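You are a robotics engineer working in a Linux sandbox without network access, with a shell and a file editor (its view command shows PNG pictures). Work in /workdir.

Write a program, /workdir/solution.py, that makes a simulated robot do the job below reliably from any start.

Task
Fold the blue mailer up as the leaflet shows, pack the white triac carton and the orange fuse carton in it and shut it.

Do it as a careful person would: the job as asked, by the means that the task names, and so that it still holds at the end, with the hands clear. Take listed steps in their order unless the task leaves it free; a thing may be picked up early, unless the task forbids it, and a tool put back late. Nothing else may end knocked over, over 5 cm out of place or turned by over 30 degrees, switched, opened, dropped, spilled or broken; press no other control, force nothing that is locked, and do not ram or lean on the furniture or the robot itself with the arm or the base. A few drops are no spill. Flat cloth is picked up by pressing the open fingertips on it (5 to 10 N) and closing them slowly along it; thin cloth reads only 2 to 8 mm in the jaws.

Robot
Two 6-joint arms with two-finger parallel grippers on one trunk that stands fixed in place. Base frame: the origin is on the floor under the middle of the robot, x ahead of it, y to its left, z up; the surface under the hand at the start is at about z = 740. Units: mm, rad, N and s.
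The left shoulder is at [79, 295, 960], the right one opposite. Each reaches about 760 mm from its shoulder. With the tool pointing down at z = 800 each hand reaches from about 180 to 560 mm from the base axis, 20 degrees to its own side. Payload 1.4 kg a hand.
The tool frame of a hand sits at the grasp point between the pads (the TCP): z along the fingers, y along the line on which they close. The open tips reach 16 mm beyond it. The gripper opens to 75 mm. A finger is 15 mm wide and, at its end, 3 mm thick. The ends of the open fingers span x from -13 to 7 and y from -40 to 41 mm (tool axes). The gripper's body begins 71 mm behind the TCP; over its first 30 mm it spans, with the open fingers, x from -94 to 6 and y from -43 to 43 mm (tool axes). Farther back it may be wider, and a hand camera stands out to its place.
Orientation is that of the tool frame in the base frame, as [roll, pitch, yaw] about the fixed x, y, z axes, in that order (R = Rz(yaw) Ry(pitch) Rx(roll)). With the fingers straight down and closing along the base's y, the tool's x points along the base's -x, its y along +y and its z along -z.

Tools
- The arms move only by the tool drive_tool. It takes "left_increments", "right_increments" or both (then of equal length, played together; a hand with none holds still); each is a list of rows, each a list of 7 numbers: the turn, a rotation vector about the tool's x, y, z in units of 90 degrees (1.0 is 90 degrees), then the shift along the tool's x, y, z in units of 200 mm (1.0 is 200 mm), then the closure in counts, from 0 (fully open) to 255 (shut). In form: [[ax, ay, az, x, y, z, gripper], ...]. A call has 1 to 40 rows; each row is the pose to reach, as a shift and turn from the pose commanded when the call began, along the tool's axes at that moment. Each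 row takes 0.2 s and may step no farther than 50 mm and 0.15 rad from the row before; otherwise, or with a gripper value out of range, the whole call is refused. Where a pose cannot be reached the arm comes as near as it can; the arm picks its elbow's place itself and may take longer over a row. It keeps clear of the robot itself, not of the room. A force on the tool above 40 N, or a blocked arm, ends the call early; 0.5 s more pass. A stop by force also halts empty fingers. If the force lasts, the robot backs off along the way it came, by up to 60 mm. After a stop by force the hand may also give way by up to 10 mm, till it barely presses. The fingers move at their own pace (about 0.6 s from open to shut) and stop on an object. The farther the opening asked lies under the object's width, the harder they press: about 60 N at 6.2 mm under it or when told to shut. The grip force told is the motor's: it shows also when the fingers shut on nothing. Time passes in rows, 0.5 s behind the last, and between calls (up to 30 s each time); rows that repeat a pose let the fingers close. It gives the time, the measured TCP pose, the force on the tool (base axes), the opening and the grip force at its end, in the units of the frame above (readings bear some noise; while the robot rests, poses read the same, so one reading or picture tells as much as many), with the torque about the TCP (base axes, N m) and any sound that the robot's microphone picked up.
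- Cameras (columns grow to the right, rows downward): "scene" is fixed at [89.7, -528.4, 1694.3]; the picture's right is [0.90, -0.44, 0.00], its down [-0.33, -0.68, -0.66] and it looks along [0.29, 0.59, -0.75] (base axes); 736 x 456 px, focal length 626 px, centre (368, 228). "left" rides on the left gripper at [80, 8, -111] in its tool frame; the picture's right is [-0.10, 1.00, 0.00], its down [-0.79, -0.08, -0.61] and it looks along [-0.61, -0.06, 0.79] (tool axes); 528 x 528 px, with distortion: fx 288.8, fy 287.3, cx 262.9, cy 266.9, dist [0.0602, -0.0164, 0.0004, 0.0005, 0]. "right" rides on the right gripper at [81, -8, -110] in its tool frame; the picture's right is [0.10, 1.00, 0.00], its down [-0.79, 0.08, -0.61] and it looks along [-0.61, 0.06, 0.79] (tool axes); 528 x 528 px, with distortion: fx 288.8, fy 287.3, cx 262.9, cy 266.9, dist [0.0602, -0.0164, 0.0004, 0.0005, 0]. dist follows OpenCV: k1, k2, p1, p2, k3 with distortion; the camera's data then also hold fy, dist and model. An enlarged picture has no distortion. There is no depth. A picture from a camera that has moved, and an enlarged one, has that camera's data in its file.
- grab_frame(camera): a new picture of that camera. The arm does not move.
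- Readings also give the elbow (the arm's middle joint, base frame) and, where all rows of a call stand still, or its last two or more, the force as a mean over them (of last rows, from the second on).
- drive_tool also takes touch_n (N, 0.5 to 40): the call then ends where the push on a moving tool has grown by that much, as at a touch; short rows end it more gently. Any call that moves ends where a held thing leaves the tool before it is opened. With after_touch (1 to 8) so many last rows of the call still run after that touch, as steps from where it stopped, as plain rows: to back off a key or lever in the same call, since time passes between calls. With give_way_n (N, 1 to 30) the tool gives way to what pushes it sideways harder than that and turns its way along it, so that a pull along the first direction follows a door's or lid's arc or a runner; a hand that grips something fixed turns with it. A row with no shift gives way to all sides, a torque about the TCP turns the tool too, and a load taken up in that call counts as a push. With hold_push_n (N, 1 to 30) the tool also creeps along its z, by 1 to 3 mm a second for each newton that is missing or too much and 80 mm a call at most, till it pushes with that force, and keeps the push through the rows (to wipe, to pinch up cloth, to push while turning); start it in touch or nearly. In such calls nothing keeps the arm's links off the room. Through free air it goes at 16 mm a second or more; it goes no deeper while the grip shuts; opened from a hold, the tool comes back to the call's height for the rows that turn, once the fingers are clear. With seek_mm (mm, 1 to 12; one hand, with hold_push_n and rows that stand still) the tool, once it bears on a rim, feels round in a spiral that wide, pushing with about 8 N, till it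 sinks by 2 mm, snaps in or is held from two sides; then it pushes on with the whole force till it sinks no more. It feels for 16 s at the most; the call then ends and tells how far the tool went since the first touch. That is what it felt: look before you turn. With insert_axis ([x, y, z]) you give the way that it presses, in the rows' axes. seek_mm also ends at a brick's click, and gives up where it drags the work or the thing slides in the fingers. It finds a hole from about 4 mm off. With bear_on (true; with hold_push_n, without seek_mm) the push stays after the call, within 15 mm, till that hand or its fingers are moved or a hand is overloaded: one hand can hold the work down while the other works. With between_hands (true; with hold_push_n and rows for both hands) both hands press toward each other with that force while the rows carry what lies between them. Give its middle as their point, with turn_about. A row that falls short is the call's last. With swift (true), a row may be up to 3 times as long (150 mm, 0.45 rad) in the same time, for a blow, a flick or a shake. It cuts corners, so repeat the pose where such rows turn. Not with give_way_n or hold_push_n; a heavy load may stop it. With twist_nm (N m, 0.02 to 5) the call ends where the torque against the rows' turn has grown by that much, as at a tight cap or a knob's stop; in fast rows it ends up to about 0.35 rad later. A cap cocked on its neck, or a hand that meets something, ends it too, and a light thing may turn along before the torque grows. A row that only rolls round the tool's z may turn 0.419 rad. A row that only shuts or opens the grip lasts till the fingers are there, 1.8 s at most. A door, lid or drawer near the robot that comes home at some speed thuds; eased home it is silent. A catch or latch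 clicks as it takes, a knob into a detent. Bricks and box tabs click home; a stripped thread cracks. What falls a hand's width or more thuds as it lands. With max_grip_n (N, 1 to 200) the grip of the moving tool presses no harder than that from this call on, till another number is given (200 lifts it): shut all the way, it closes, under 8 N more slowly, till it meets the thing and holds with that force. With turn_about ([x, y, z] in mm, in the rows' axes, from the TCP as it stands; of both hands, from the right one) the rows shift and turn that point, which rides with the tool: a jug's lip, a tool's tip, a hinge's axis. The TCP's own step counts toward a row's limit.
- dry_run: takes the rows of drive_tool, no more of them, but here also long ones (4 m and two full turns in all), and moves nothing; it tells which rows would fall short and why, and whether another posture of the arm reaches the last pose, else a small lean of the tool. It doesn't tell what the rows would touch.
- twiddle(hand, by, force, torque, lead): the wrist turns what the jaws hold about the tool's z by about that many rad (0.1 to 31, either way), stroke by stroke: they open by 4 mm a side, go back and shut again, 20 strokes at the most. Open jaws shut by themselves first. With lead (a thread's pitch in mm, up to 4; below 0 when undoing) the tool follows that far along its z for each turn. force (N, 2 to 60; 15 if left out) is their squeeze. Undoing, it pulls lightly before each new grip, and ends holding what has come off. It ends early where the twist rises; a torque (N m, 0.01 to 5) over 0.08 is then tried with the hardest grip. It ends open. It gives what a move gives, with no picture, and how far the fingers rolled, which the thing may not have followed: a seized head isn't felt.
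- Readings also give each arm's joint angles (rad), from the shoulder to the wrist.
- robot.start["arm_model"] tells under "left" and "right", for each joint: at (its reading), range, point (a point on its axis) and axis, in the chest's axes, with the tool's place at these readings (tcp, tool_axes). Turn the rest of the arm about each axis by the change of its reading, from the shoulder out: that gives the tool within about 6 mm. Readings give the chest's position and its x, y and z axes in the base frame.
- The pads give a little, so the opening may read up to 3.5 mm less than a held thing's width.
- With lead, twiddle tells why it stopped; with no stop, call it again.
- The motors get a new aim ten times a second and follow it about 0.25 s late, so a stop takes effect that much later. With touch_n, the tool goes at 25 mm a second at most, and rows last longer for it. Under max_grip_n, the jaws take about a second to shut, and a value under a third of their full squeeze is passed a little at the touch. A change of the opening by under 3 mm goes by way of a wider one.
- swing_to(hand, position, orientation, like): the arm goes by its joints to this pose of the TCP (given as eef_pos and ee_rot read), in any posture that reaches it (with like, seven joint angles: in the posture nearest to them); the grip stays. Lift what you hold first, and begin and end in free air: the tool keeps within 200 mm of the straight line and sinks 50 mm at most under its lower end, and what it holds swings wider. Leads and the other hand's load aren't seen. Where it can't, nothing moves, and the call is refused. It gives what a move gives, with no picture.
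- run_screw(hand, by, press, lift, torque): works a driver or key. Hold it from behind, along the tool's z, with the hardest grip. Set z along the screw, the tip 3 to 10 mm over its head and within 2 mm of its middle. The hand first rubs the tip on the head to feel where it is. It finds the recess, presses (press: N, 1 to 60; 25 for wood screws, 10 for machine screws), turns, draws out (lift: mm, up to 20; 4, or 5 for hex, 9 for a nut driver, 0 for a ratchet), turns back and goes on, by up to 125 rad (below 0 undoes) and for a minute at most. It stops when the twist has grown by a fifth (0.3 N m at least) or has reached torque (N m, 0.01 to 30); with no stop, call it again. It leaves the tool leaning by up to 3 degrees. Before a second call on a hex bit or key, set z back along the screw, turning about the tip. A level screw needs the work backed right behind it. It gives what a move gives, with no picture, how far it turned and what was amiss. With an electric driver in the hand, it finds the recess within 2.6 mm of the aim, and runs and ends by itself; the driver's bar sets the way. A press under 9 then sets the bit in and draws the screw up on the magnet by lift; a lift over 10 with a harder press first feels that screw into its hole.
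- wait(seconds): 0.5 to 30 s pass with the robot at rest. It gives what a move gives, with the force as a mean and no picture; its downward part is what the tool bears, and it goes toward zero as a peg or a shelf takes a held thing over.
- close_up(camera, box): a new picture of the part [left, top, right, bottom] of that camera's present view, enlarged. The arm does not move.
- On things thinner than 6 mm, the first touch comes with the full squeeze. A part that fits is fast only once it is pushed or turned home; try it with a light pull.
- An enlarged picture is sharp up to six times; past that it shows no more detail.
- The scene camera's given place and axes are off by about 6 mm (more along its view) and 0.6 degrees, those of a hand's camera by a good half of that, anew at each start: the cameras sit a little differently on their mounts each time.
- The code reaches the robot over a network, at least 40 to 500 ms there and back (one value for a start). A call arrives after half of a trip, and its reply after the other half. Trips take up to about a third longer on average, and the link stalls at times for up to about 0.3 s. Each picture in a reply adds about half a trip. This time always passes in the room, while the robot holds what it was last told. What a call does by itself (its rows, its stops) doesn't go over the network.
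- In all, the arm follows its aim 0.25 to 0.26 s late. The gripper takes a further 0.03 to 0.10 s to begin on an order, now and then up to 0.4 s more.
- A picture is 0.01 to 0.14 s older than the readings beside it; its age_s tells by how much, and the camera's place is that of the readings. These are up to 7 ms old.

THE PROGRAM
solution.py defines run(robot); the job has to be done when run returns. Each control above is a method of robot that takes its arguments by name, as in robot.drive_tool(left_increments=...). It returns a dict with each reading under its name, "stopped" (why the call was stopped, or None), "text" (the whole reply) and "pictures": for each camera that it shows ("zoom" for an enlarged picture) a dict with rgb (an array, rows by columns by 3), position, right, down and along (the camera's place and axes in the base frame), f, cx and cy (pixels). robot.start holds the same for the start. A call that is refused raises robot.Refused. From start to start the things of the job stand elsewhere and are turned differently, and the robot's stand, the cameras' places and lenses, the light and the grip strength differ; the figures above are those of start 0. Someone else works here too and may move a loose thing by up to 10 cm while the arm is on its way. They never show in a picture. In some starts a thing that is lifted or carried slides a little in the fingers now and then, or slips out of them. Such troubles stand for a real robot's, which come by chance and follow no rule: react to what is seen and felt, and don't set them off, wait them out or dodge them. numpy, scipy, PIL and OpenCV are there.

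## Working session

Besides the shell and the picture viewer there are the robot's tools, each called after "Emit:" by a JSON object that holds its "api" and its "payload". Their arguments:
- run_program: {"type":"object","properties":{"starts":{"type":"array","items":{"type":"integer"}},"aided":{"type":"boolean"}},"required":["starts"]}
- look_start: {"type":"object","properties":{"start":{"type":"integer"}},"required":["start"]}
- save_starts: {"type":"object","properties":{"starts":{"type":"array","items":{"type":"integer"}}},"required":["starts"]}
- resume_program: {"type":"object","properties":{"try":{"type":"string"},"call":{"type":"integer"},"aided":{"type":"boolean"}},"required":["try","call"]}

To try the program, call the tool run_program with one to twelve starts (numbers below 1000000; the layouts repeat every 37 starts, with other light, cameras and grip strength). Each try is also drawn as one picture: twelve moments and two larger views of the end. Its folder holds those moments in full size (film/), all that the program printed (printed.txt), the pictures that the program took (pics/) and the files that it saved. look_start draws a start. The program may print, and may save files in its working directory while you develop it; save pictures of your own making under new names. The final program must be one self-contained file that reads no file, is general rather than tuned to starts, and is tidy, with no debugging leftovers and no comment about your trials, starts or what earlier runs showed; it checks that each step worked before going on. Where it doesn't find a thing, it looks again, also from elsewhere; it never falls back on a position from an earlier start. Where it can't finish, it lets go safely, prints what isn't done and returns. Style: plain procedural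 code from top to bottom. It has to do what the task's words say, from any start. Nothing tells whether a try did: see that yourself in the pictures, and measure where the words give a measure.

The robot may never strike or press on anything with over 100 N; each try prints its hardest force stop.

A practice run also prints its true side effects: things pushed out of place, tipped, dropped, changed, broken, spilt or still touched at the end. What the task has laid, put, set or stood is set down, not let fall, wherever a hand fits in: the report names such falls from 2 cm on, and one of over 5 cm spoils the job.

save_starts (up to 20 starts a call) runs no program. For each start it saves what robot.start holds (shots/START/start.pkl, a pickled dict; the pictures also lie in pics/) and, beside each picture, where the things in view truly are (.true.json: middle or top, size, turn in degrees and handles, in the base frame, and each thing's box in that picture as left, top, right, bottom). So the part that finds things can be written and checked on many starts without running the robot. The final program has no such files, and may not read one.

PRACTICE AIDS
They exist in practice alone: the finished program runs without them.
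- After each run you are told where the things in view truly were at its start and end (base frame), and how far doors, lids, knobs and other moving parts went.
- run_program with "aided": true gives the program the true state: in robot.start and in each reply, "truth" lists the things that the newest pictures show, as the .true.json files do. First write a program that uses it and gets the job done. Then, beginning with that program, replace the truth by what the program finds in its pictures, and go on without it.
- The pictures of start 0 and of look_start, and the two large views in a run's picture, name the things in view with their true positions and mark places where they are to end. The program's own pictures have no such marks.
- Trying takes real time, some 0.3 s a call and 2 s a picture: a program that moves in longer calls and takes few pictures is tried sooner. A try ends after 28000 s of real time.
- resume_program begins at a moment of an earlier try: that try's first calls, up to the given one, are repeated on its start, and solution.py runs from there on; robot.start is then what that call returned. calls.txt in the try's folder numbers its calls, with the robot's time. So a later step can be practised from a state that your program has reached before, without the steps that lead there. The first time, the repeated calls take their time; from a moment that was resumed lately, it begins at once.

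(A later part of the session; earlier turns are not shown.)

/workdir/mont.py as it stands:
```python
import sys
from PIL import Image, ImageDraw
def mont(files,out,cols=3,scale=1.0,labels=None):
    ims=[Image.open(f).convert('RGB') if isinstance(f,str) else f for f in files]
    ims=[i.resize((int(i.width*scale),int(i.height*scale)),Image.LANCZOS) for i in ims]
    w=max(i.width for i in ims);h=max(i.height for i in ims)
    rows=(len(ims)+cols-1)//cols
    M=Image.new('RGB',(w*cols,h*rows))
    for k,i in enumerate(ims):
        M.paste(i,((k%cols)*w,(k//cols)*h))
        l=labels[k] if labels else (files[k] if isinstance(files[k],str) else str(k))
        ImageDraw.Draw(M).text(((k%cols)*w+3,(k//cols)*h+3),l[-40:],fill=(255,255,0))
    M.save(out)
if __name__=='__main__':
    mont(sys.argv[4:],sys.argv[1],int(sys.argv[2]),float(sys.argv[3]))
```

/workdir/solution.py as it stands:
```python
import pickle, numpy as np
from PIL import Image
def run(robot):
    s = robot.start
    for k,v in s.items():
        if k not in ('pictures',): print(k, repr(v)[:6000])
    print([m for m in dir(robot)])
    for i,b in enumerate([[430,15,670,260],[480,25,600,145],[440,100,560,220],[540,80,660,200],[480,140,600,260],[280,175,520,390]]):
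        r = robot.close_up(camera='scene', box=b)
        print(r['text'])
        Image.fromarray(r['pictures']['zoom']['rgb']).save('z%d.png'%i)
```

View /tmp/m1.png

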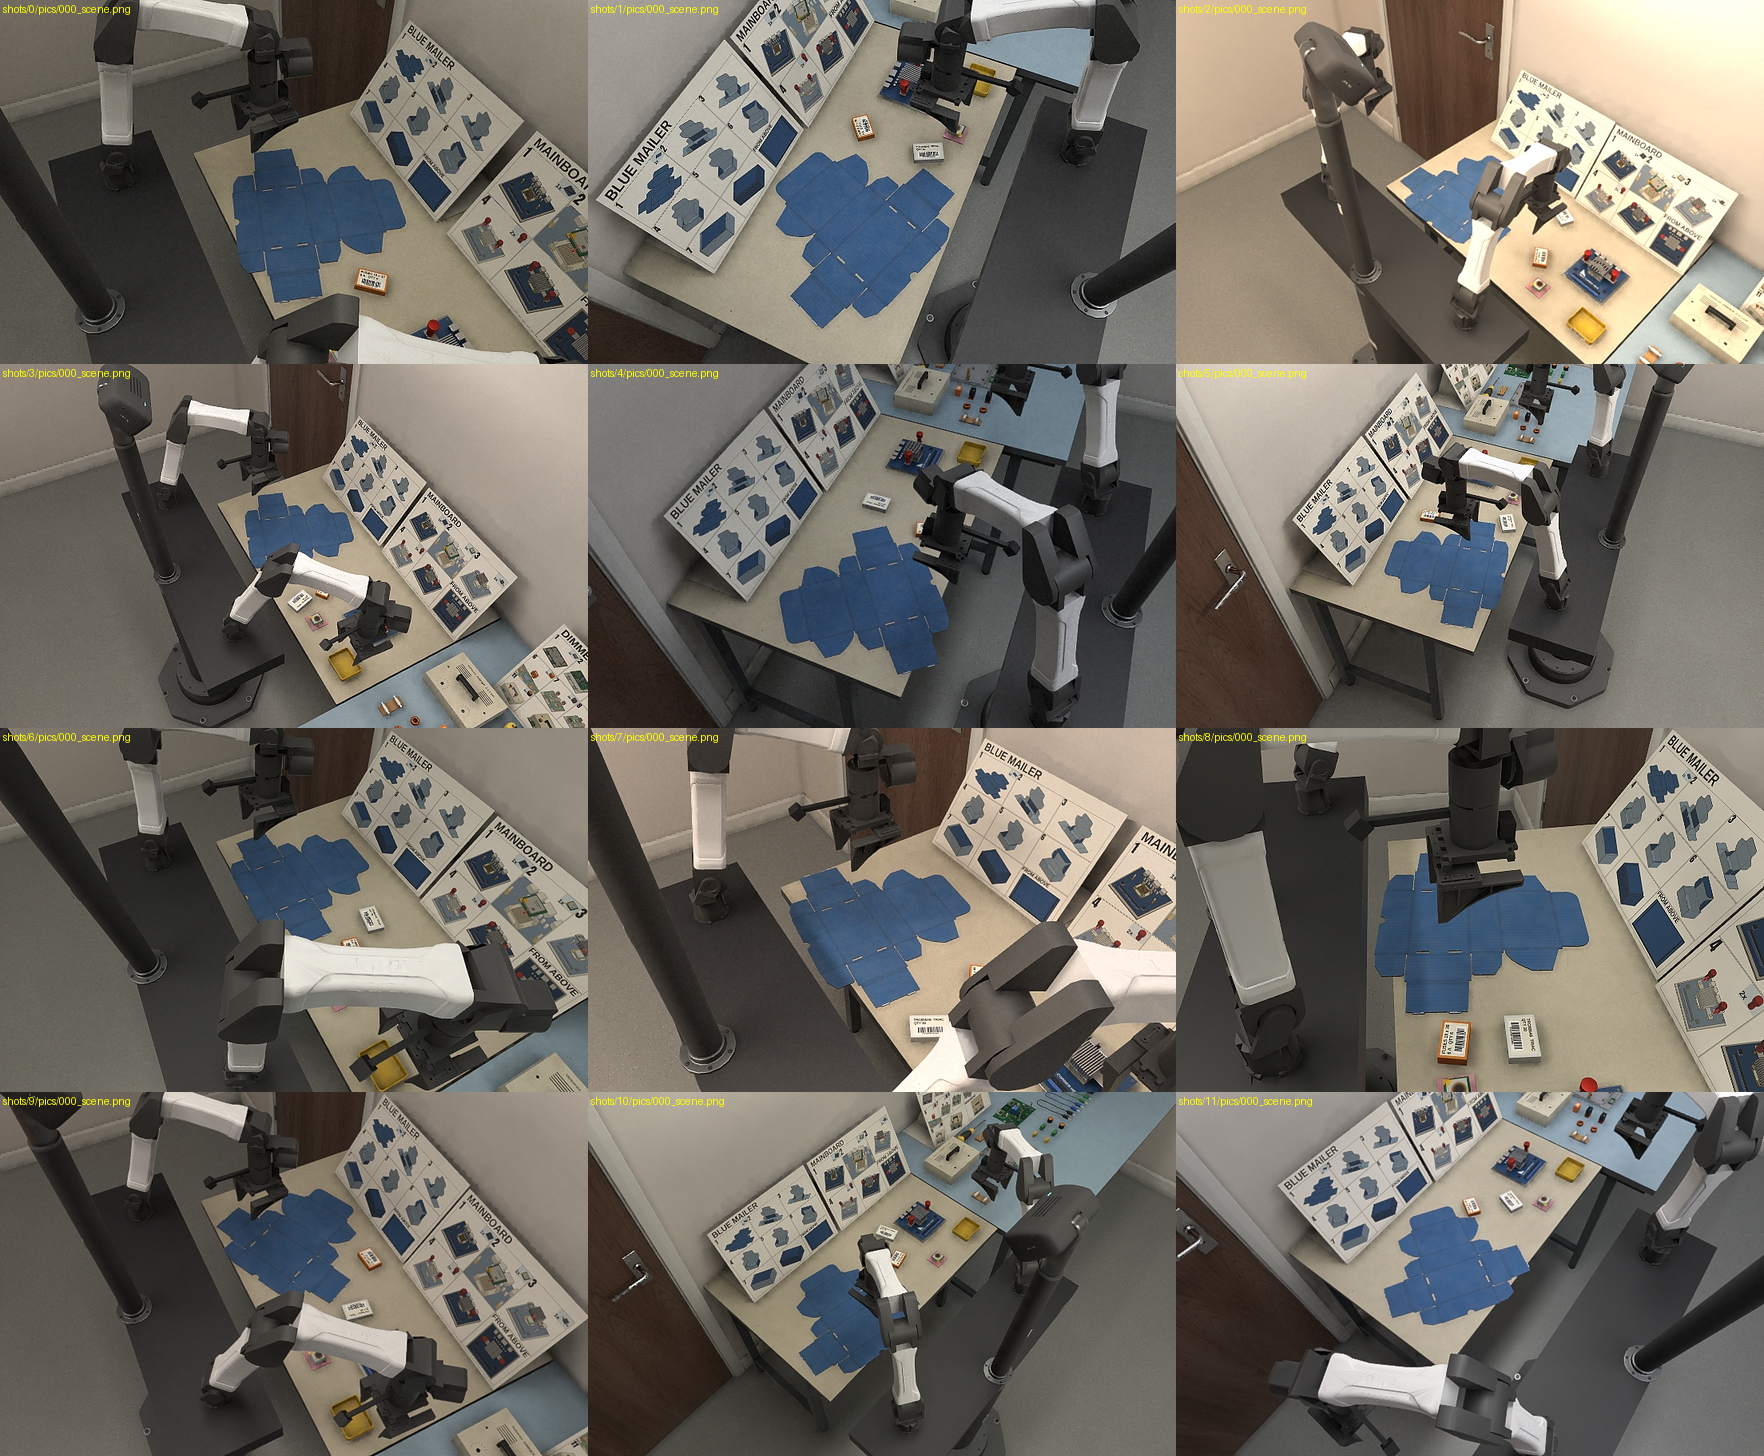

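View /tmp/m2.png

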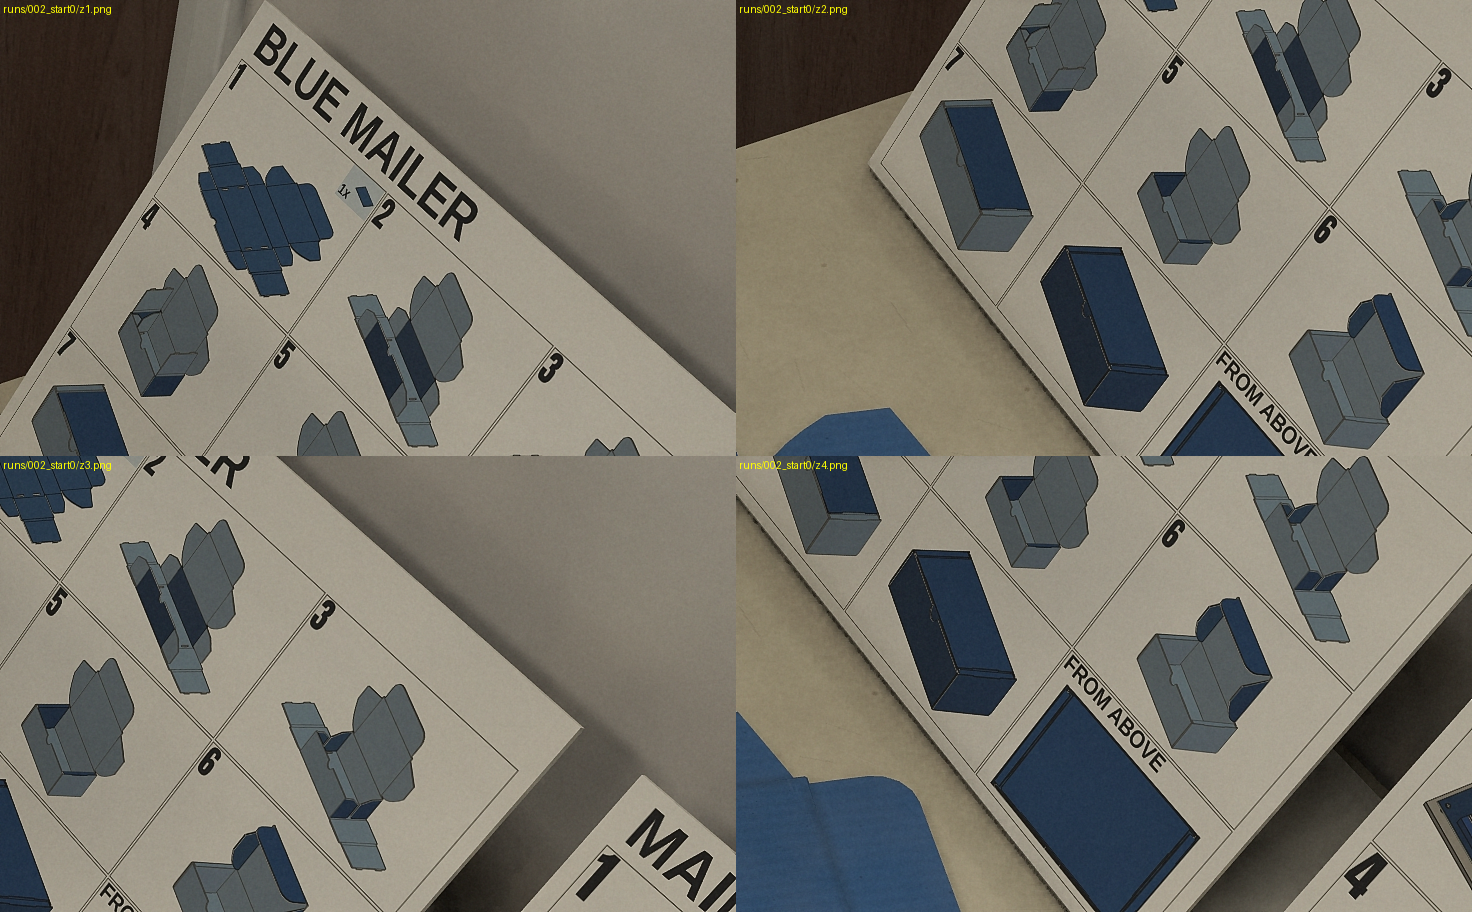

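```bash
cd /workdir; python3 -m pip list 2>/dev/null; which gcc g++ cc clang; python3 - <<'EOF'
import json,numpy as np,collections
D=collections.defaultdict(list)
for i in range(20):
    T={}
    for c in ['scene','left','right']:
        for t in json.load(open(f'/workdir/shots/{i}/pics/000_{c}.true.json'))['things']:
            T[t['name']]=t
    m=T['blue mailer']; a=np.radians(m['yaw']); R=np.array([[np.cos(a),np.sin(a)],[-np.sin(a),np.cos(a)]])
    for n,t in T.items():
        if 'mailer' in n and 'pivot' in t:
            D[n].append(np.r_[R@(np.array(t['pivot'][:2])-m['centre'][:2]),R@(np.array(t['centre'][:2])-m['centre'][:2]),t['now']])
        elif 'centre' in t:
            D[n].append(np.r_[R@(np.array(t['centre'][:2])-m['centre'][:2]),t['size']])
for n,v in D.items():
    v=np.array(v);print(n,len(v),v.mean(0).round(1),v.std(0).round(1))
EOF
```

```text
blue mailer 20 [  0.   0. 186. 113.   3.] [0. 0. 0. 0. 0.]
orange fuse carton 20 [252.9 122.5  66.   44.   18. ] [ 56.5 112.5   0.    0.    0. ]
blue mailer left front ear 17 [ -90.1  -87.5 -114.9  -85.5    0. ] [0.7 0.5 0.6 0.5 0. ]
cartridge fuse 17 [722.8  45.9  38.   10.   10. ] [ 49.8 206.5   0.    0.    0. ]
blue mailer front wall 16 [  0.  -56.4  -0.1 -86.6   0. ] [0.5 0.4 0.6 0.4 0. ]
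fuse rest 15 [718.5  30.9  30.   75.   10. ] [ 52.6 218.2   0.    0.    0. ]
scrap tray 17 [556.  -23.6  90.   75.   22. ] [ 47.8 156.8   0.    0.    0. ]
blue mailer left outer wall 14 [-9.330e+01  1.000e-01 -1.241e+02  4.000e-01  0.000e+00] [0.4 0.6 0.4 0.6 0. ]
blue mailer left wall top 14 [-1.542e+02  0.000e+00 -1.578e+02  1.000e-01  0.000e+00] [0.4 0.6 0.5 0.7 0. ]
ring choke 3 [778.2 175.9  26.   25.   13. ] [ 33.5 106.3   0.    0.    0. ]
blue mailer left inner wall 11 [-1.613e+02  1.000e-01 -1.913e+02  1.000e-01  0.000e+00] [0.2 0.9 0.4 1.  0. ]
blue mailer left back ear 12 [ -90.    88.  -114.9   85.9    0. ] [0.6 0.6 0.6 0.4 0. ]
blue mailer back wall 13 [ 0.  56.6  0.  87.3  0. ] [0.3 0.4 0.3 0.3 0. ]
white triac carton 19 [293.4  85.9  75.   48.   18. ] [ 37.  107.3   0.    0.    0. ]
scorched processor 6 [372.5   1.6  38.   38.    5. ] [ 46.  147.9   0.    0.    0. ]
blue mailer right inner wall 4 [ 1.610e+02 -1.000e-01  1.911e+02  2.000e-01  0.000e+00] [0.3 0.8 0.3 1.1 0. ]
chip stand 5 [389.3  59.   56.   56.   15. ] [29.2 80.5  0.   0.   0. ]
blue mailer right wall top 7 [1.542e+02 1.000e-01 1.581e+02 2.000e-01 0.000e+00] [0.4 0.6 0.3 0.7 0. ]
blue mailer right outer wall 11 [ 93.5   0.2 124.   -0.2   0. ] [0.5 0.5 0.3 0.6 0. ]
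blue mailer right back ear 4 [ 90.   87.8 114.6  85.7   0. ] [0.1 0.3 0.2 0.4 0. ]
red thumb nut 14 [503.8 158.3  22.   22.   38. ] [ 72.2 119.    0.    0.    0. ]
blue mailer right front ear 13 [ 89.7 -87.7 114.7 -85.8   0. ] [0.7 0.7 0.7 0.7 0. ]
finned cooler 6 [449.  243.8 120.   52.   27. ] [59.8 84.   0.   0.   0. ]
blue mailer right lid wing 2 [ 81.6 171.2 104.2 173.5   0. ] [0.2 0.  0.5 0.5 0. ]
mainboard 2 [460.6 163.  150.  150.   41. ] [66.5 81.6  0.   0.   0. ]which: no gcc in (/usr/local/sbin:/usr/local/bin:/usr/sbin:/usr/bin:/sbin:/bin)
which: no g++ in (/usr/local/sbin:/usr/local/bin:/usr/sbin:/usr/bin:/sbin:/bin)
which: no cc in (/usr/local/sbin:/usr/local/bin:/usr/sbin:/usr/bin:/sbin:/bin)
which: no clang in (/usr/local/sbin:/usr/local/bin:/usr/sbin:/usr/bin:/sbin:/bin)
```

```bash
cd /workdir; python3 - <<'EOF'
import pkgutil
print(sorted(m.name for m in pkgutil.iter_modules() if 'site-packages' in str(getattr(m.module_finder,'path',''))))
import numpy, scipy, cv2, PIL
print(numpy.__version__, scipy.__version__, cv2.__version__, PIL.__version__)
EOF
python3 mont.py /tmp/m1.png 3 0.8 $(for i in 12 13 14 15 16 17 18 19; do echo shots/$i/pics/000_scene.png; done); cat runs/002_start0/calls.txt; cat runs/002_start0/pics/001_zoom.json
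```

```text
['OpenGL', 'PIL', 'absl', 'etils', 'fsspec', 'glfw', 'importlib_resources', 'mujoco', 'numpy', 'scipy', 'typing_extensions', 'zipp']
2.3.5 1.16.1 4.12.0 12.3.0
1 0.1 s close_up
2 0.4 s close_up
3 0.7 s close_up
4 1.0 s close_up
5 1.3 s close_up
6 1.6 s close_up
{"position": [89.7, -528.4, 1694.3], "right": [0.8996, -0.4368, 0.0], "down": [-0.3293, -0.6781, -0.6571], "along": [0.287, 0.5911, -0.7538], "f": 1165.9, "cx": 51.1, "cy": 396.4, "age_s": 0.104}
```

View /tmp/m1.png

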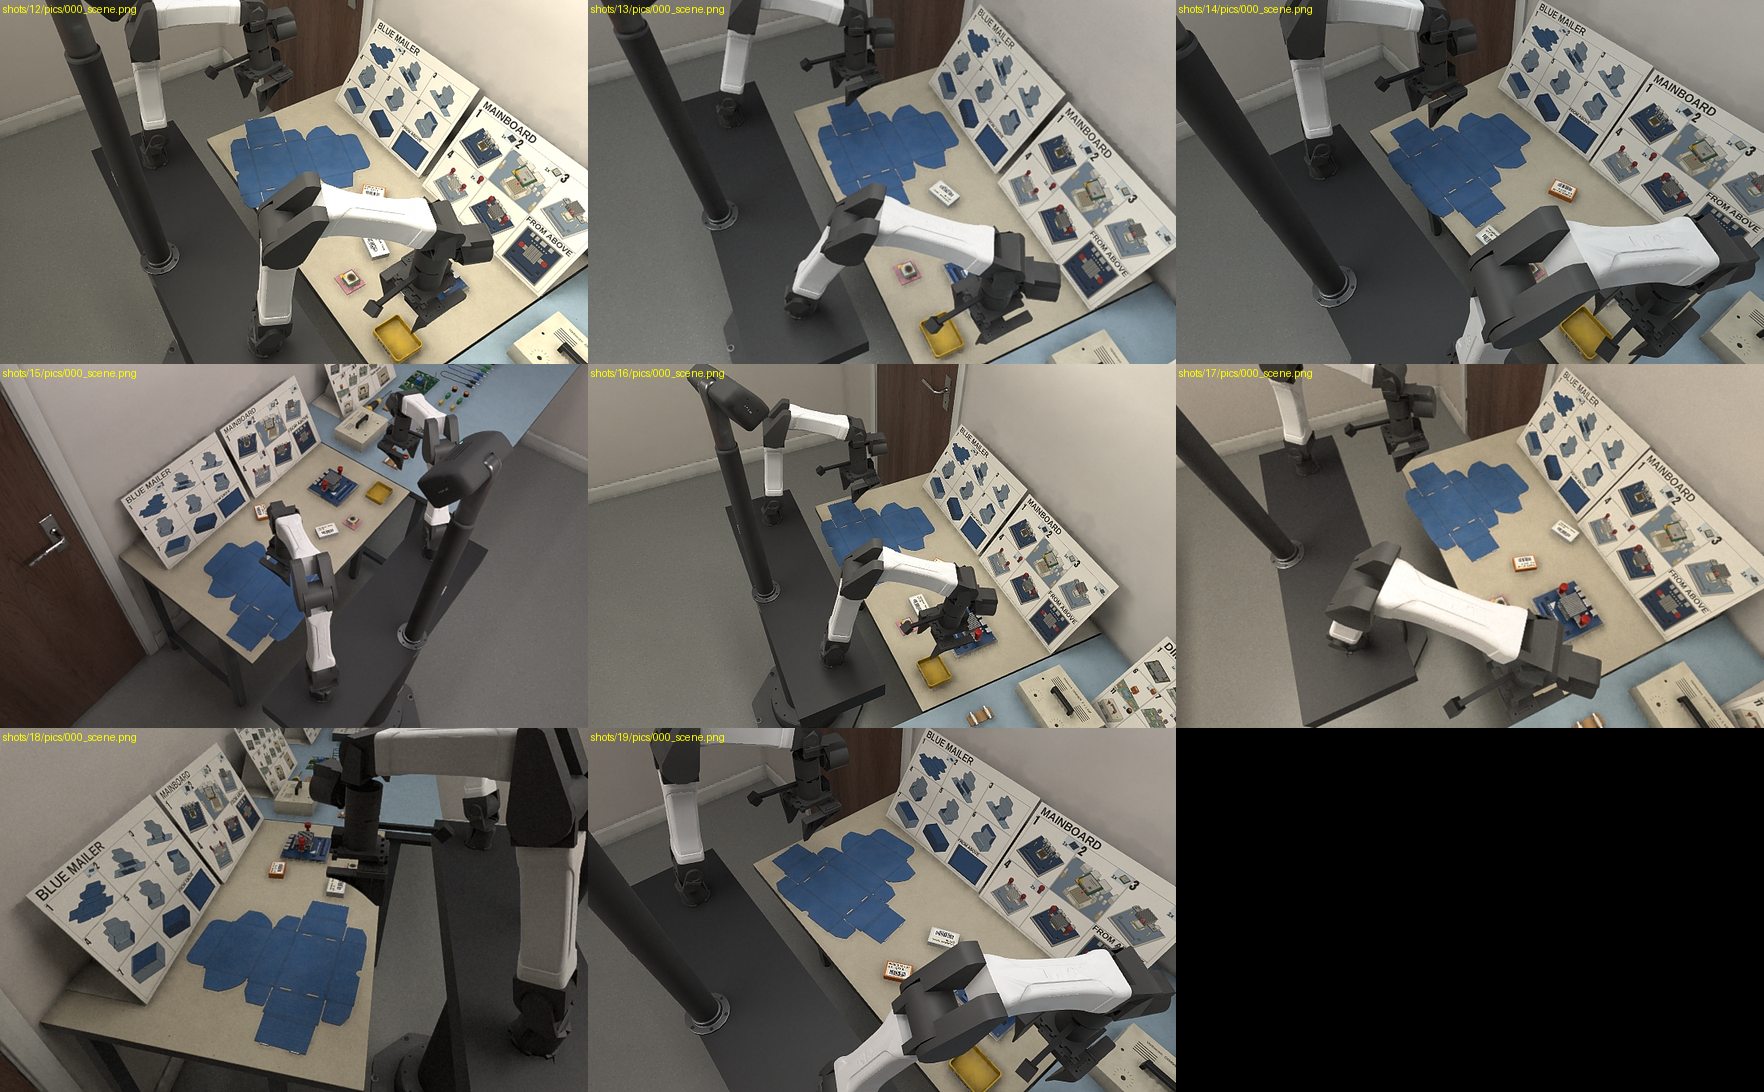

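```bash
cd /workdir; mkdir -p dev; cat > dev/base0.py <<'EOF'
import numpy as np, pickle
from scipy.spatial.transform import Rotation as Rot
from PIL import Image
def pose(r,h):
    T=np.eye(4); T[:3,:3]=Rot.from_euler('xyz',r[h+'_ee_rot']).as_matrix(); T[:3,3]=r[h+'_eef_pos']; return T
def mk(p,R):
    T=np.eye(4);T[:3,:3]=R;T[:3,3]=p;return T
DOWN=np.diag([-1.,1,-1])
def rz(a): return Rot.from_euler('z',a,degrees=True).as_matrix()
def ry(a): return Rot.from_euler('y',a,degrees=True).as_matrix()
def rx(a): return Rot.from_euler('x',a,degrees=True).as_matrix()
class Bot:
    def __init__(s,robot):
        s.r=robot; s.last=robot.start; s.cmd={h:pose(robot.start,h) for h in('left','right')}; s.g={'left':0,'right':0}; s.log=[]
    def go(s,step=40,**kw):
        tg={h:kw.pop(h) for h in('left','right') if h in kw}
        for h in('left','right'):
            if 'g'+h[0] in kw:
                s.g[h]=kw.pop('g'+h[0]); tg.setdefault(h,s.cmd[h])
        D={h:np.linalg.inv(s.cmd[h])@tg[h] for h in tg}
        n=max(max(np.linalg.norm(d[:3,3])/step,Rot.from_matrix(d[:3,:3]).magnitude()/0.14) for d in D.values())
        n=max(1,int(np.ceil(n)))
        for h,d in D.items():
            rv=Rot.from_matrix(d[:3,:3]).as_rotvec()
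            kw[h+'_increments']=[[*(rv*k/n/(np.pi/2)).tolist(),*(d[:3,3]*k/n/200).tolist(),s.g[h]] for k in list(range(1,n+1))+[n]]
        r=s.r.drive_tool(**kw); s.last=r; s.cmd.update(tg); return r
EOF
cat dev/base0.py > solution.py; cat >> solution.py <<'EOF'
import time
def run(robot):
    b=Bot(robot); L=[]
    r=b.go(left=mk([300,480,1000],DOWN),right=mk([300,-480,1000],DOWN))
    print(r['text']); print(r.keys(), r['pictures'].keys())
    for box in [[280,175,520,390],[285,180,405,255],[365,190,485,265],[410,200,530,275],[285,290,405,385],[400,260,520,335],[280,240,400,315]]:
        L.append(robot.close_up(camera='scene',box=box))
    for p,R in [([330,130,1050],DOWN),([420,130,950],DOWN),([380,130,880],DOWN),([380,250,850],DOWN),([550,80,900],DOWN),([380,130,900],rz(45)@DOWN),([380,130,900],rz(-90)@DOWN),([380,130,900],ry(-45)@DOWN)]:
        r=b.go(left=mk(p,R)); print(p,r['text']); L.append(r)
        L.append(robot.grab_frame(camera='left'))
    pickle.dump(L,open('log.pkl','wb'))
EOF
```

```text
(no output)
```

Emit:
{"api": "run_program", "payload": {"starts": [0], "aided": true}}

```text
start 0: the program ran to its end; ended at 22 s after 24 calls; force stops 0; side effects: none; picture: runs/003_start0/film.png
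truly, at the start (base frame, mm): blue mailer middle [379.0, 131.0, 741.0], turned -107.0 degrees; blue mailer inside top [383.0, 130.0, 743.0], turned -107.0 degrees; orange fuse carton middle [470.0, -114.0, 749.0], turned -42.0 degrees; blue mailer left front ear middle [331.0, 266.0, 741.0], turned to -0.0 degrees (shut 90.0, open 0.0); cartridge fuse middle [369.0, -580.0, 751.0], turned -90.0 degrees; blue mailer front wall middle [296.0, 157.0, 741.0], turned to 0.0 degrees (shut 90.0, open 0.0); cartridge fuse middle [413.0, -580.0, 751.0], turned -90.0 degrees; fuse rest middle [390.0, -580.0, 745.0], turned -90.0 degrees; scrap tray middle [335.0, -405.0, 751.0], turned -90.0 degrees; blue mailer left outer wall middle [415.0, 250.0, 741.0], turned to -0.0 degrees (shut 90.0, open 0.0); blue mailer left wall top middle [425.0, 282.0, 741.0], turned to 0.0 degrees (shut 90.0, open 0.0); ring choke middle [365.0, -650.0, 746.0], turned -90.0 degrees; blue mailer left inner wall middle [435.0, 314.0, 741.0], turned to 0.0 degrees (shut 90.0, open 0.0); blue mailer left back ear middle [495.0, 216.0, 741.0], turned to 0.0 degrees (shut 90.0, open 0.0); ring choke middle [425.0, -650.0, 746.0], turned -90.0 degrees; blue mailer back wall middle [462.0, 106.0, 741.0], turned to -0.0 degrees (shut 90.0, open 0.0)
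truly, at the end (base frame, mm): blue mailer middle [379.0, 131.0, 741.0], turned -107.0 degrees; white triac carton middle [344.0, -134.0, 749.0], turned 2.0 degrees; blue mailer inside top [383.0, 130.0, 743.0], turned -107.0 degrees; orange fuse carton middle [470.0, -114.0, 749.0], turned -42.0 degrees; blue mailer left front ear middle [331.0, 266.0, 741.0], turned to -0.0 degrees (shut 90.0, open 0.0); blue mailer left outer wall middle [415.0, 250.0, 741.0], turned to -0.0 degrees (shut 90.0, open 0.0); blue mailer left wall top middle [425.0, 282.0, 741.0], turned to 0.0 degrees (shut 90.0, open 0.0); blue mailer left inner wall middle [435.0, 314.0, 741.0], turned to 0.0 degrees (shut 90.0, open 0.0); blue mailer front wall middle [296.0, 157.0, 741.0], turned to 0.0 degrees (shut 90.0, open 0.0); blue mailer left back ear middle [495.0, 216.0, 741.0], turned to 0.0 degrees (shut 90.0, open 0.0); blue mailer back wall middle [462.0, 106.0, 741.0], turned to -0.0 degrees (shut 90.0, open 0.0); scrap tray middle [335.0, -405.0, 751.0], turned -90.0 degrees; blue mailer left lid wing middle [575.0, 180.0, 741.0], turned to 0.0 degrees (shut 90.0, open 0.0); cartridge fuse middle [369.0, -580.0, 751.0], turned -90.0 degrees; blue mailer right front ear middle [263.0, 47.0, 741.0], turned to -0.0 degrees (shut 90.0, open 0.0); fuse rest middle [390.0, -580.0, 745.0], turned -90.0 degrees
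truly, parts that move: blue mailer left front ear turns from 90 (shut) to 0 (open) degrees: -0 at the start, -0 to -0 on the way, -0 at the end; blue mailer front wall turns from 90 (shut) to 0 (open) degrees: 0 at the start, 0 to 0 on the way, 0 at the end; blue mailer left outer wall turns from 90 (shut) to 0 (open) degrees: -0 at the start, -0 to -0 on the way, -0 at the end; blue mailer left wall top turns from 90 (shut) to 0 (open) degrees: 0 at the start, 0 to 0 on the way, 0 at the end; blue mailer left inner wall turns from 90 (shut) to 0 (open) degrees: 0 at the start, 0 to 0 on the way, 0 at the end; blue mailer left back ear turns from 90 (shut) to 0 (open) degrees: 0 at the start, 0 to 0 on the way, 0 at the end; blue mailer back wall turns from 90 (shut) to 0 (open) degrees: -0 at the start, -0 to -0 on the way, -0 at the end; blue mailer left lid wing turns from 90 (shut) to 0 (open) degrees: 0 at the start, 0 to 0 on the way, 0 at the end
.9, -346.0, 1215.0]
left joints allow a turn about the tool's z of: [2.269, -1.92]
chest position: [-0.2, -0.1, 960.1]
chest axes: [[1.0, 0.0, 0.0], [0.0, 1.0, 0.0], [0.0, 0.0, 1.0]]
[380, 130, 900] time_s: 14.3
left_eef_pos: [352.9, 271.3, 871.1]
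left_ee_rot: [3.14, -0.003, -2.367]
left_ft_force: [5.1, -0.9, 0.8]
left_moment: [0.04, 0.04, -0.05]
left_finger_gap: 75.1
left_finger_force: 0.1
left_joint angles: [-0.007, 0.286, 0.0, 1.941, 0.92, 1.571, 0.768]
left_elbow: [154.0, 300.9, 1213.0]
right_eef_pos: [301.5, -481.8, 998.9]
right_ee_rot: [-3.135, 0.0, -3.141]
right_ft_force: [3.3, -1.3, 0.7]
right_moment: [-0.09, -0.03, -0.02]
right_finger_gap: 75.1
right_finger_force: 0.0
right_joint angles: [-0.564, 0.255, 0.0, 1.461, 1.422, 1.578, -0.564]
right_elbow: [132.9, -346.0, 1215.0]
left joints allow a turn about the tool's z of: [2.967, -1.222]
chest position: [-0.2, -0.1, 960.1]
chest axes: [[1.0, 0.0, 0.0], [0.0, 1.0, 0.0], [0.0, 0.0, 1.0]]
[380, 130, 900] time_s: 18.6
left_eef_pos: [351.8, 273.1, 873.4]
left_ee_rot: [-3.136, 0.0, 1.581]
left_ft_force: [0.7, -0.2, 0.3]
left_moment: [0.05, 0.08, 0.07]
left_finger_gap: 75.1
left_finger_force: 0.1
left_joint angles: [0.237, 0.201, 0.0, 2.04, 0.906, 1.571, -1.321]
left_elbow: [129.8, 283.1, 1218.9]
right_eef_pos: [301.2, -481.7, 999.0]
right_ee_rot: [-3.135, 0.0, -3.141]
right_ft_force: [2.7, -0.9, 0.8]
right_moment: [-0.09, -0.03, -0.01]
right_finger_gap: 75.1
right_finger_force: 0.0
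right_joint angles: [-0.564, 0.255, 0.0, 1.463, 1.422, 1.578, -0.564]
right_elbow: [132.9, -346.0, 1215.0]
left joints allow a turn about the tool's z of: [0.698, -3.665]
chest position: [-0.2, -0.1, 960.1]
chest axes: [[1.0, 0.0, 0.0], [0.0, 1.0, 0.0], [0.0, 0.0, 1.0]]
[380, 130, 900] time_s: 22.1
left_eef_pos: [352.5, 272.0, 874.4]
left_ee_rot: [-3.138, 0.78, 3.14]
left_ft_force: [4.7, 1.6, 1.2]
left_moment: [-0.01, 0.09, -0.08]
left_finger_gap: 75.1
left_finger_force: 0.1
left_joint angles: [0.131, -0.288, 0.0, 2.674, -0.019, 1.66, 0.093]
left_elbow: [5.1, 307.1, 1213.0]
right_eef_pos: [301.1, -481.7, 999.0]
right_ee_rot: [-3.135, -0.001, 3.14]
right_ft_force: [2.7, -1.5, 0.9]
right_moment: [-0.09, -0.03, -0.04]
right_finger_gap: 75.1
right_finger_force: 0.1
right_joint angles: [-0.564, 0.255, 0.0, 1.463, 1.422, 1.578, -0.564]
right_elbow: [132.9, -345.9, 1216.1]
left joints allow a turn about the tool's z of: [2.269, -2.094]
chest position: [-0.2, -0.1, 960.1]
chest axes: [[1.0, 0.0, 0.0], [0.0, 1.0, 0.0], [0.0, 0.0, 1.0]]
```

```bash
cd /workdir; grep -E "time_s|left_eef|stop|short|reach" runs/003_start0/printed.txt; head -30 runs/003_start0/printed.txt; ls runs/003_start0/pics; python3 mont.py /tmp/m1.png 4 0.8 runs/003_start0/pics/0[0-9][0-9]_left.png
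```

```text
time_s: 2.2
left_eef_pos: [301.1, 481.8, 999.3]
dict_keys(['stopped', 'text', 'time_s', 'left_eef_pos', 'left_ee_rot', 'left_ft_force', 'left_moment', 'left_finger_gap', 'left_finger_force', 'left_joint angles', 'left_elbow', 'right_eef_pos', 'right_ee_rot', 'right_ft_force', 'right_moment', 'right_finger_gap', 'right_finger_force', 'right_joint angles', 'right_elbow', "left joints allow a turn about the tool's z of", "right joints allow a turn about the tool's z of", 'chest position', 'chest axes', 'truth', 'pictures']) dict_keys([])
[330, 130, 1050] time_s: 5.0
left_eef_pos: [320.9, 258.5, 1032.1]
left hand out of reach, approached as far as the arm can: row 6 (row 6: joint 4 at its end (1 is at the shoulder); short by 11.0 mm and 0.0 rad)
[420, 130, 950] time_s: 6.7
left_eef_pos: [405.8, 254.3, 934.2]
[380, 130, 880] time_s: 8.3
left_eef_pos: [368.4, 256.7, 860.8]
[380, 250, 850] time_s: 10.0
left_eef_pos: [367.8, 376.0, 830.7]
[550, 80, 900] time_s: 12.1
left_eef_pos: [540.8, 221.2, 878.7]
left hand out of reach, approached as far as the arm can: row 7 (row 7: joint 4 at its end (1 is at the shoulder); short by 23.0 mm and 0.0 rad)
[380, 130, 900] time_s: 14.3
left_eef_pos: [352.9, 271.3, 871.1]
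[380, 130, 900] time_s: 18.6
left_eef_pos: [351.8, 273.1, 873.4]
[380, 130, 900] time_s: 22.1
left_eef_pos: [352.5, 272.0, 874.4]
time_s: 2.2
left_eef_pos: [301.1, 481.8, 999.3]
left_ee_rot: [3.131, 0.005, -3.14]
left_ft_force: [-5.2, -3.7, -4.0]
left_moment: [0.04, 0.02, 0.02]
left_finger_gap: 75.1
left_finger_force: 0.0
left_joint angles: [-0.565, 0.248, 0.0, 1.468, 1.415, 1.578, -0.564]
left_elbow: [131.9, 345.0, 1216.1]
right_eef_pos: [302.0, -481.7, 998.9]
right_ee_rot: [-3.135, 0.0, -3.141]
right_ft_force: [1.6, 0.2, 0.7]
right_moment: [-0.05, -0.01, -0.08]
right_finger_gap: 75.1
right_finger_force: 0.0
right_joint angles: [-0.564, 0.257, 0.0, 1.461, 1.422, 1.578, -0.564]
right_elbow: [133.9, -345.9, 1215.0]
left joints allow a turn about the tool's z of: [1.396, -2.793]
right joints allow a turn about the tool's z of: [2.793, -1.396]
chest position: [-0.2, -0.1, 960.1]
chest axes: [[1.0, 0.0, 0.0], [0.0, 1.0, 0.0], [0.0, 0.0, 1.0]]
dict_keys(['stopped', 'text', 'time_s', 'left_eef_pos', 'left_ee_rot', 'left_ft_force', 'left_moment', 'left_finger_gap', 'left_finger_force', 'left_joint angles', 'left_elbow', 'right_eef_pos', 'right_ee_rot', 'right_ft_force', 'right_moment', 'right_finger_gap', 'right_finger_force', 'right_joint angles', 'right_elbow', "left joints allow a turn about the tool's z of", "right joints allow a turn about the tool's z of", 'chest position', 'chest axes', 'truth', 'pictures']) dict_keys([])
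[330, 130, 1050] time_s: 5.0
left_eef_pos: [320.9, 258.5, 1032.1]
left_ee_rot: [3.141, 0.012, 3.138]
left_ft_force: [-4.3, 1.2, -3.8]
left_moment: [-0.04, -0.09, -0.07]
left_finger_gap: 75.1
left_finger_force: 0.0
left_joint angles: [0.136, 0.145, 0.0, 1.461, 1.525, 1.571, 0.133]
000_left.json
000_left.png
000_right.json
000_right.png
000_scene.json
000_scene.png
002_zoom.json
002_zoom.png
003_zoom.json
003_zoom.png
004_zoom.json
004_zoom.png
005_zoom.json
005_zoom.png
006_zoom.json
006_zoom.png
007_zoom.json
007_zoom.png
008_zoom.json
008_zoom.png
010_left.json
010_left.png
013_left.json
013_left.png
015_left.json
015_left.png
017_left.json
017_left.png
020_left.json
020_left.png
022_left.json
022_left.png
025_left.json
025_left.png
027_left.json
027_left.png
```

View /tmp/m1.png

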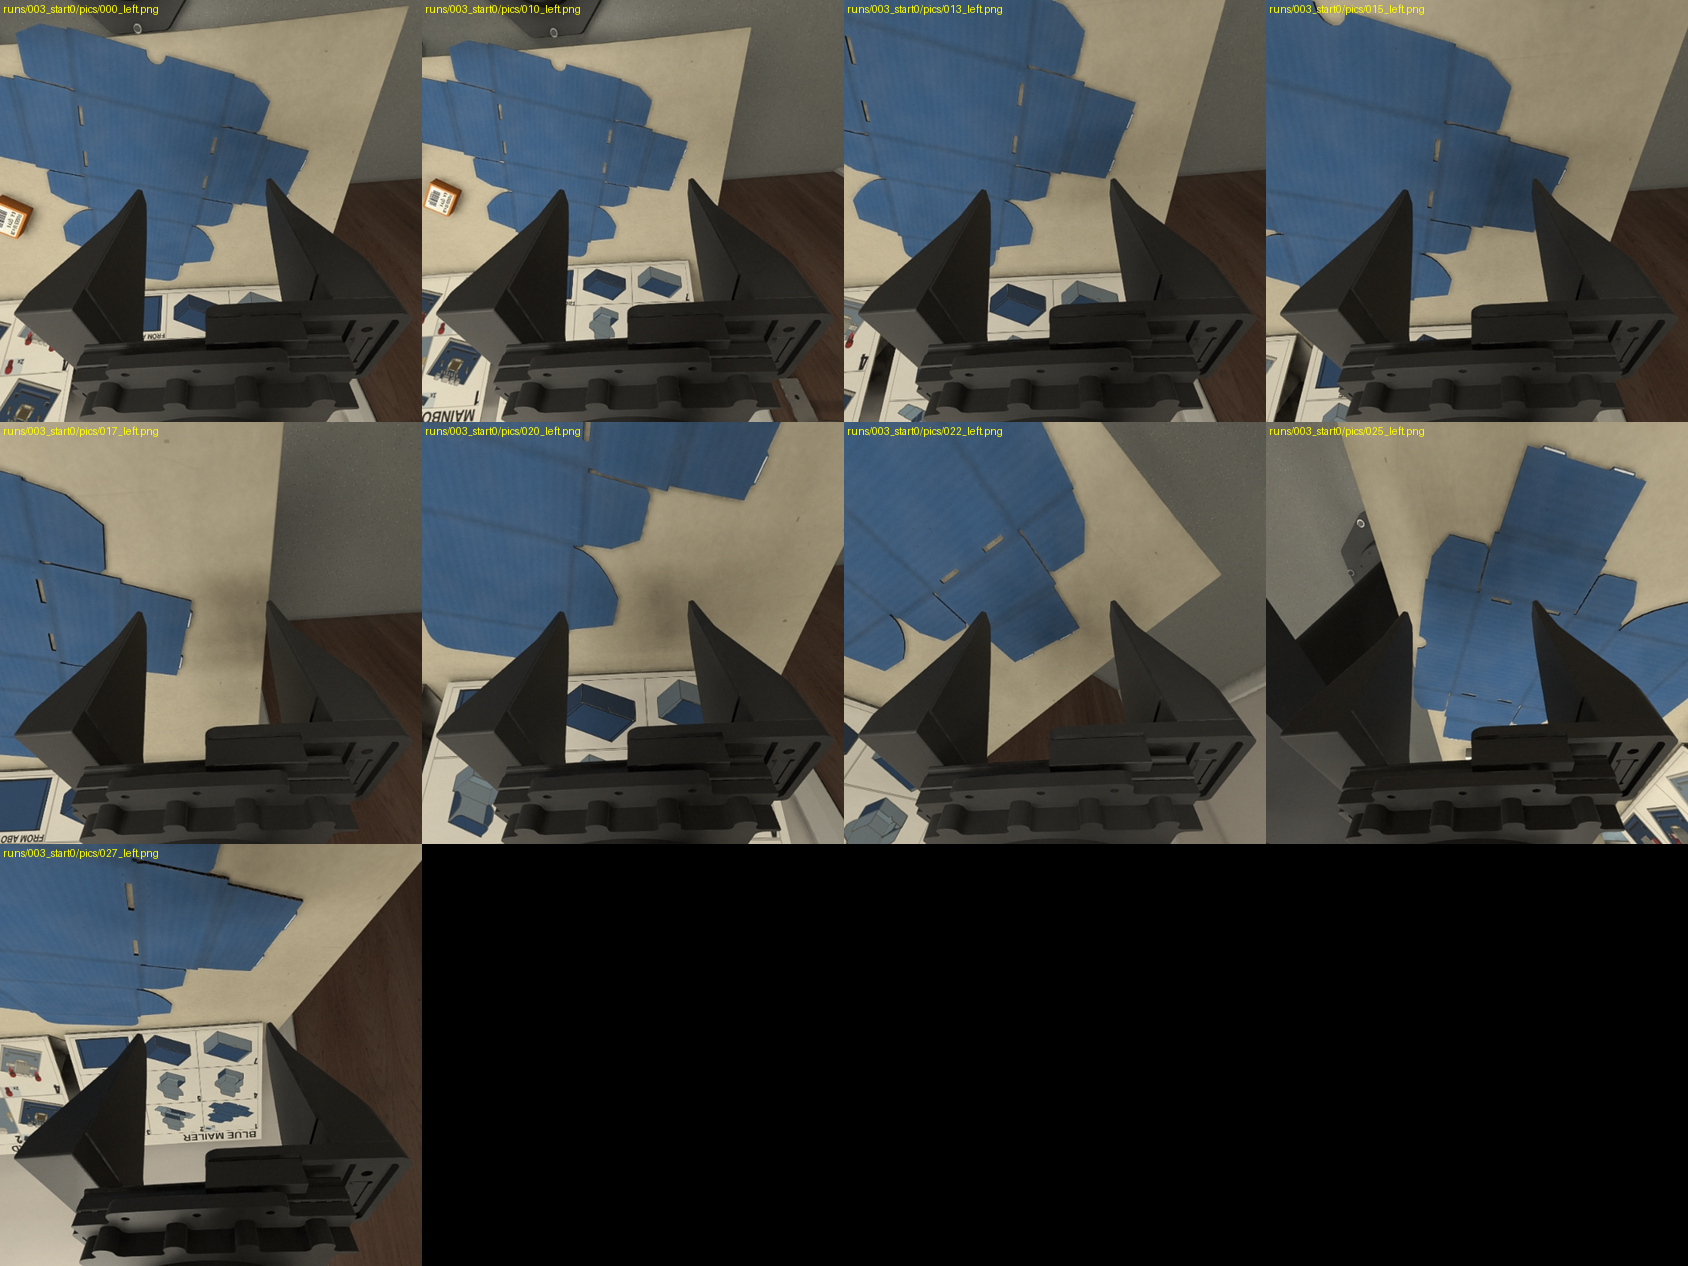

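```bash
cd /workdir; cat runs/003_start0/calls.txt | head -14; cat > dev/rect.py <<'EOF'
import pickle,numpy as np,cv2
from scipy.optimize import least_squares
L=pickle.load(open('runs/003_start0/log.pkl','rb'))
def proj(p,P):
    d=P-np.array(p['position']); x=d@p['right'];y=d@p['down'];z=d@p['along']
    return np.stack([p['f']*x/z+p['cx'],p['f']*y/z+p['cy']],-1)
a=np.radians(-107);R=np.array([[np.cos(a),-np.sin(a),0],[np.sin(a),np.cos(a),0],[0,0,1]])
S=4
xs=np.arange(-240,240,1/S);ys=np.arange(310,-140,-1/S)
X,Y=np.meshgrid(xs,ys);P=np.stack([X,Y,0*X],-1)@R.T+[379,131,743]
out=np.zeros(X.shape+(3,),np.uint8)
for r in L[:7]:
    p=r['pictures']['zoom'];uv=proj(p,P).astype(np.float32)
    im=cv2.remap(p['rgb'],uv[...,0],uv[...,1],cv2.INTER_CUBIC)
    h,w=p['rgb'].shape[:2]
    m=(uv[...,0]>1)&(uv[...,0]<w-2)&(uv[...,1]>1)&(uv[...,1]<h-2)
    out[m]=im[m]
out=np.clip(out*1.5,0,255).astype(np.uint8)
for x in range(-240,240,20):
    for y in range(-140,310,20):
        cv2.circle(out,(int((x+240)*S),int((310-y)*S)),2,(255,0,0),-1)
cv2.imwrite('/tmp/rect.png',out[...,::-1])
print(L[0]['pictures']['zoom'].keys(), L[8]['pictures']['left'].keys())
EOF
python3 dev/rect.py
```

```text
1 2.2 s drive_tool
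2 2.3 s close_up
3 2.4 s close_up
4 2.6 s close_up
5 2.7 s close_up
6 2.9 s close_up
7 3.0 s close_up
8 3.1 s close_up
9 5.0 s drive_tool
10 5.1 s grab_frame
11 6.7 s drive_tool
12 6.8 s grab_frame
13 8.3 s drive_tool
14 8.3 s grab_frame
dict_keys(['position', 'right', 'down', 'along', 'f', 'cx', 'cy', 'age_s', 'rgb']) dict_keys(['position', 'right', 'down', 'along', 'f', 'cx', 'cy', 'fy', 'dist', 'model', 'age_s', 'rgb'])
```

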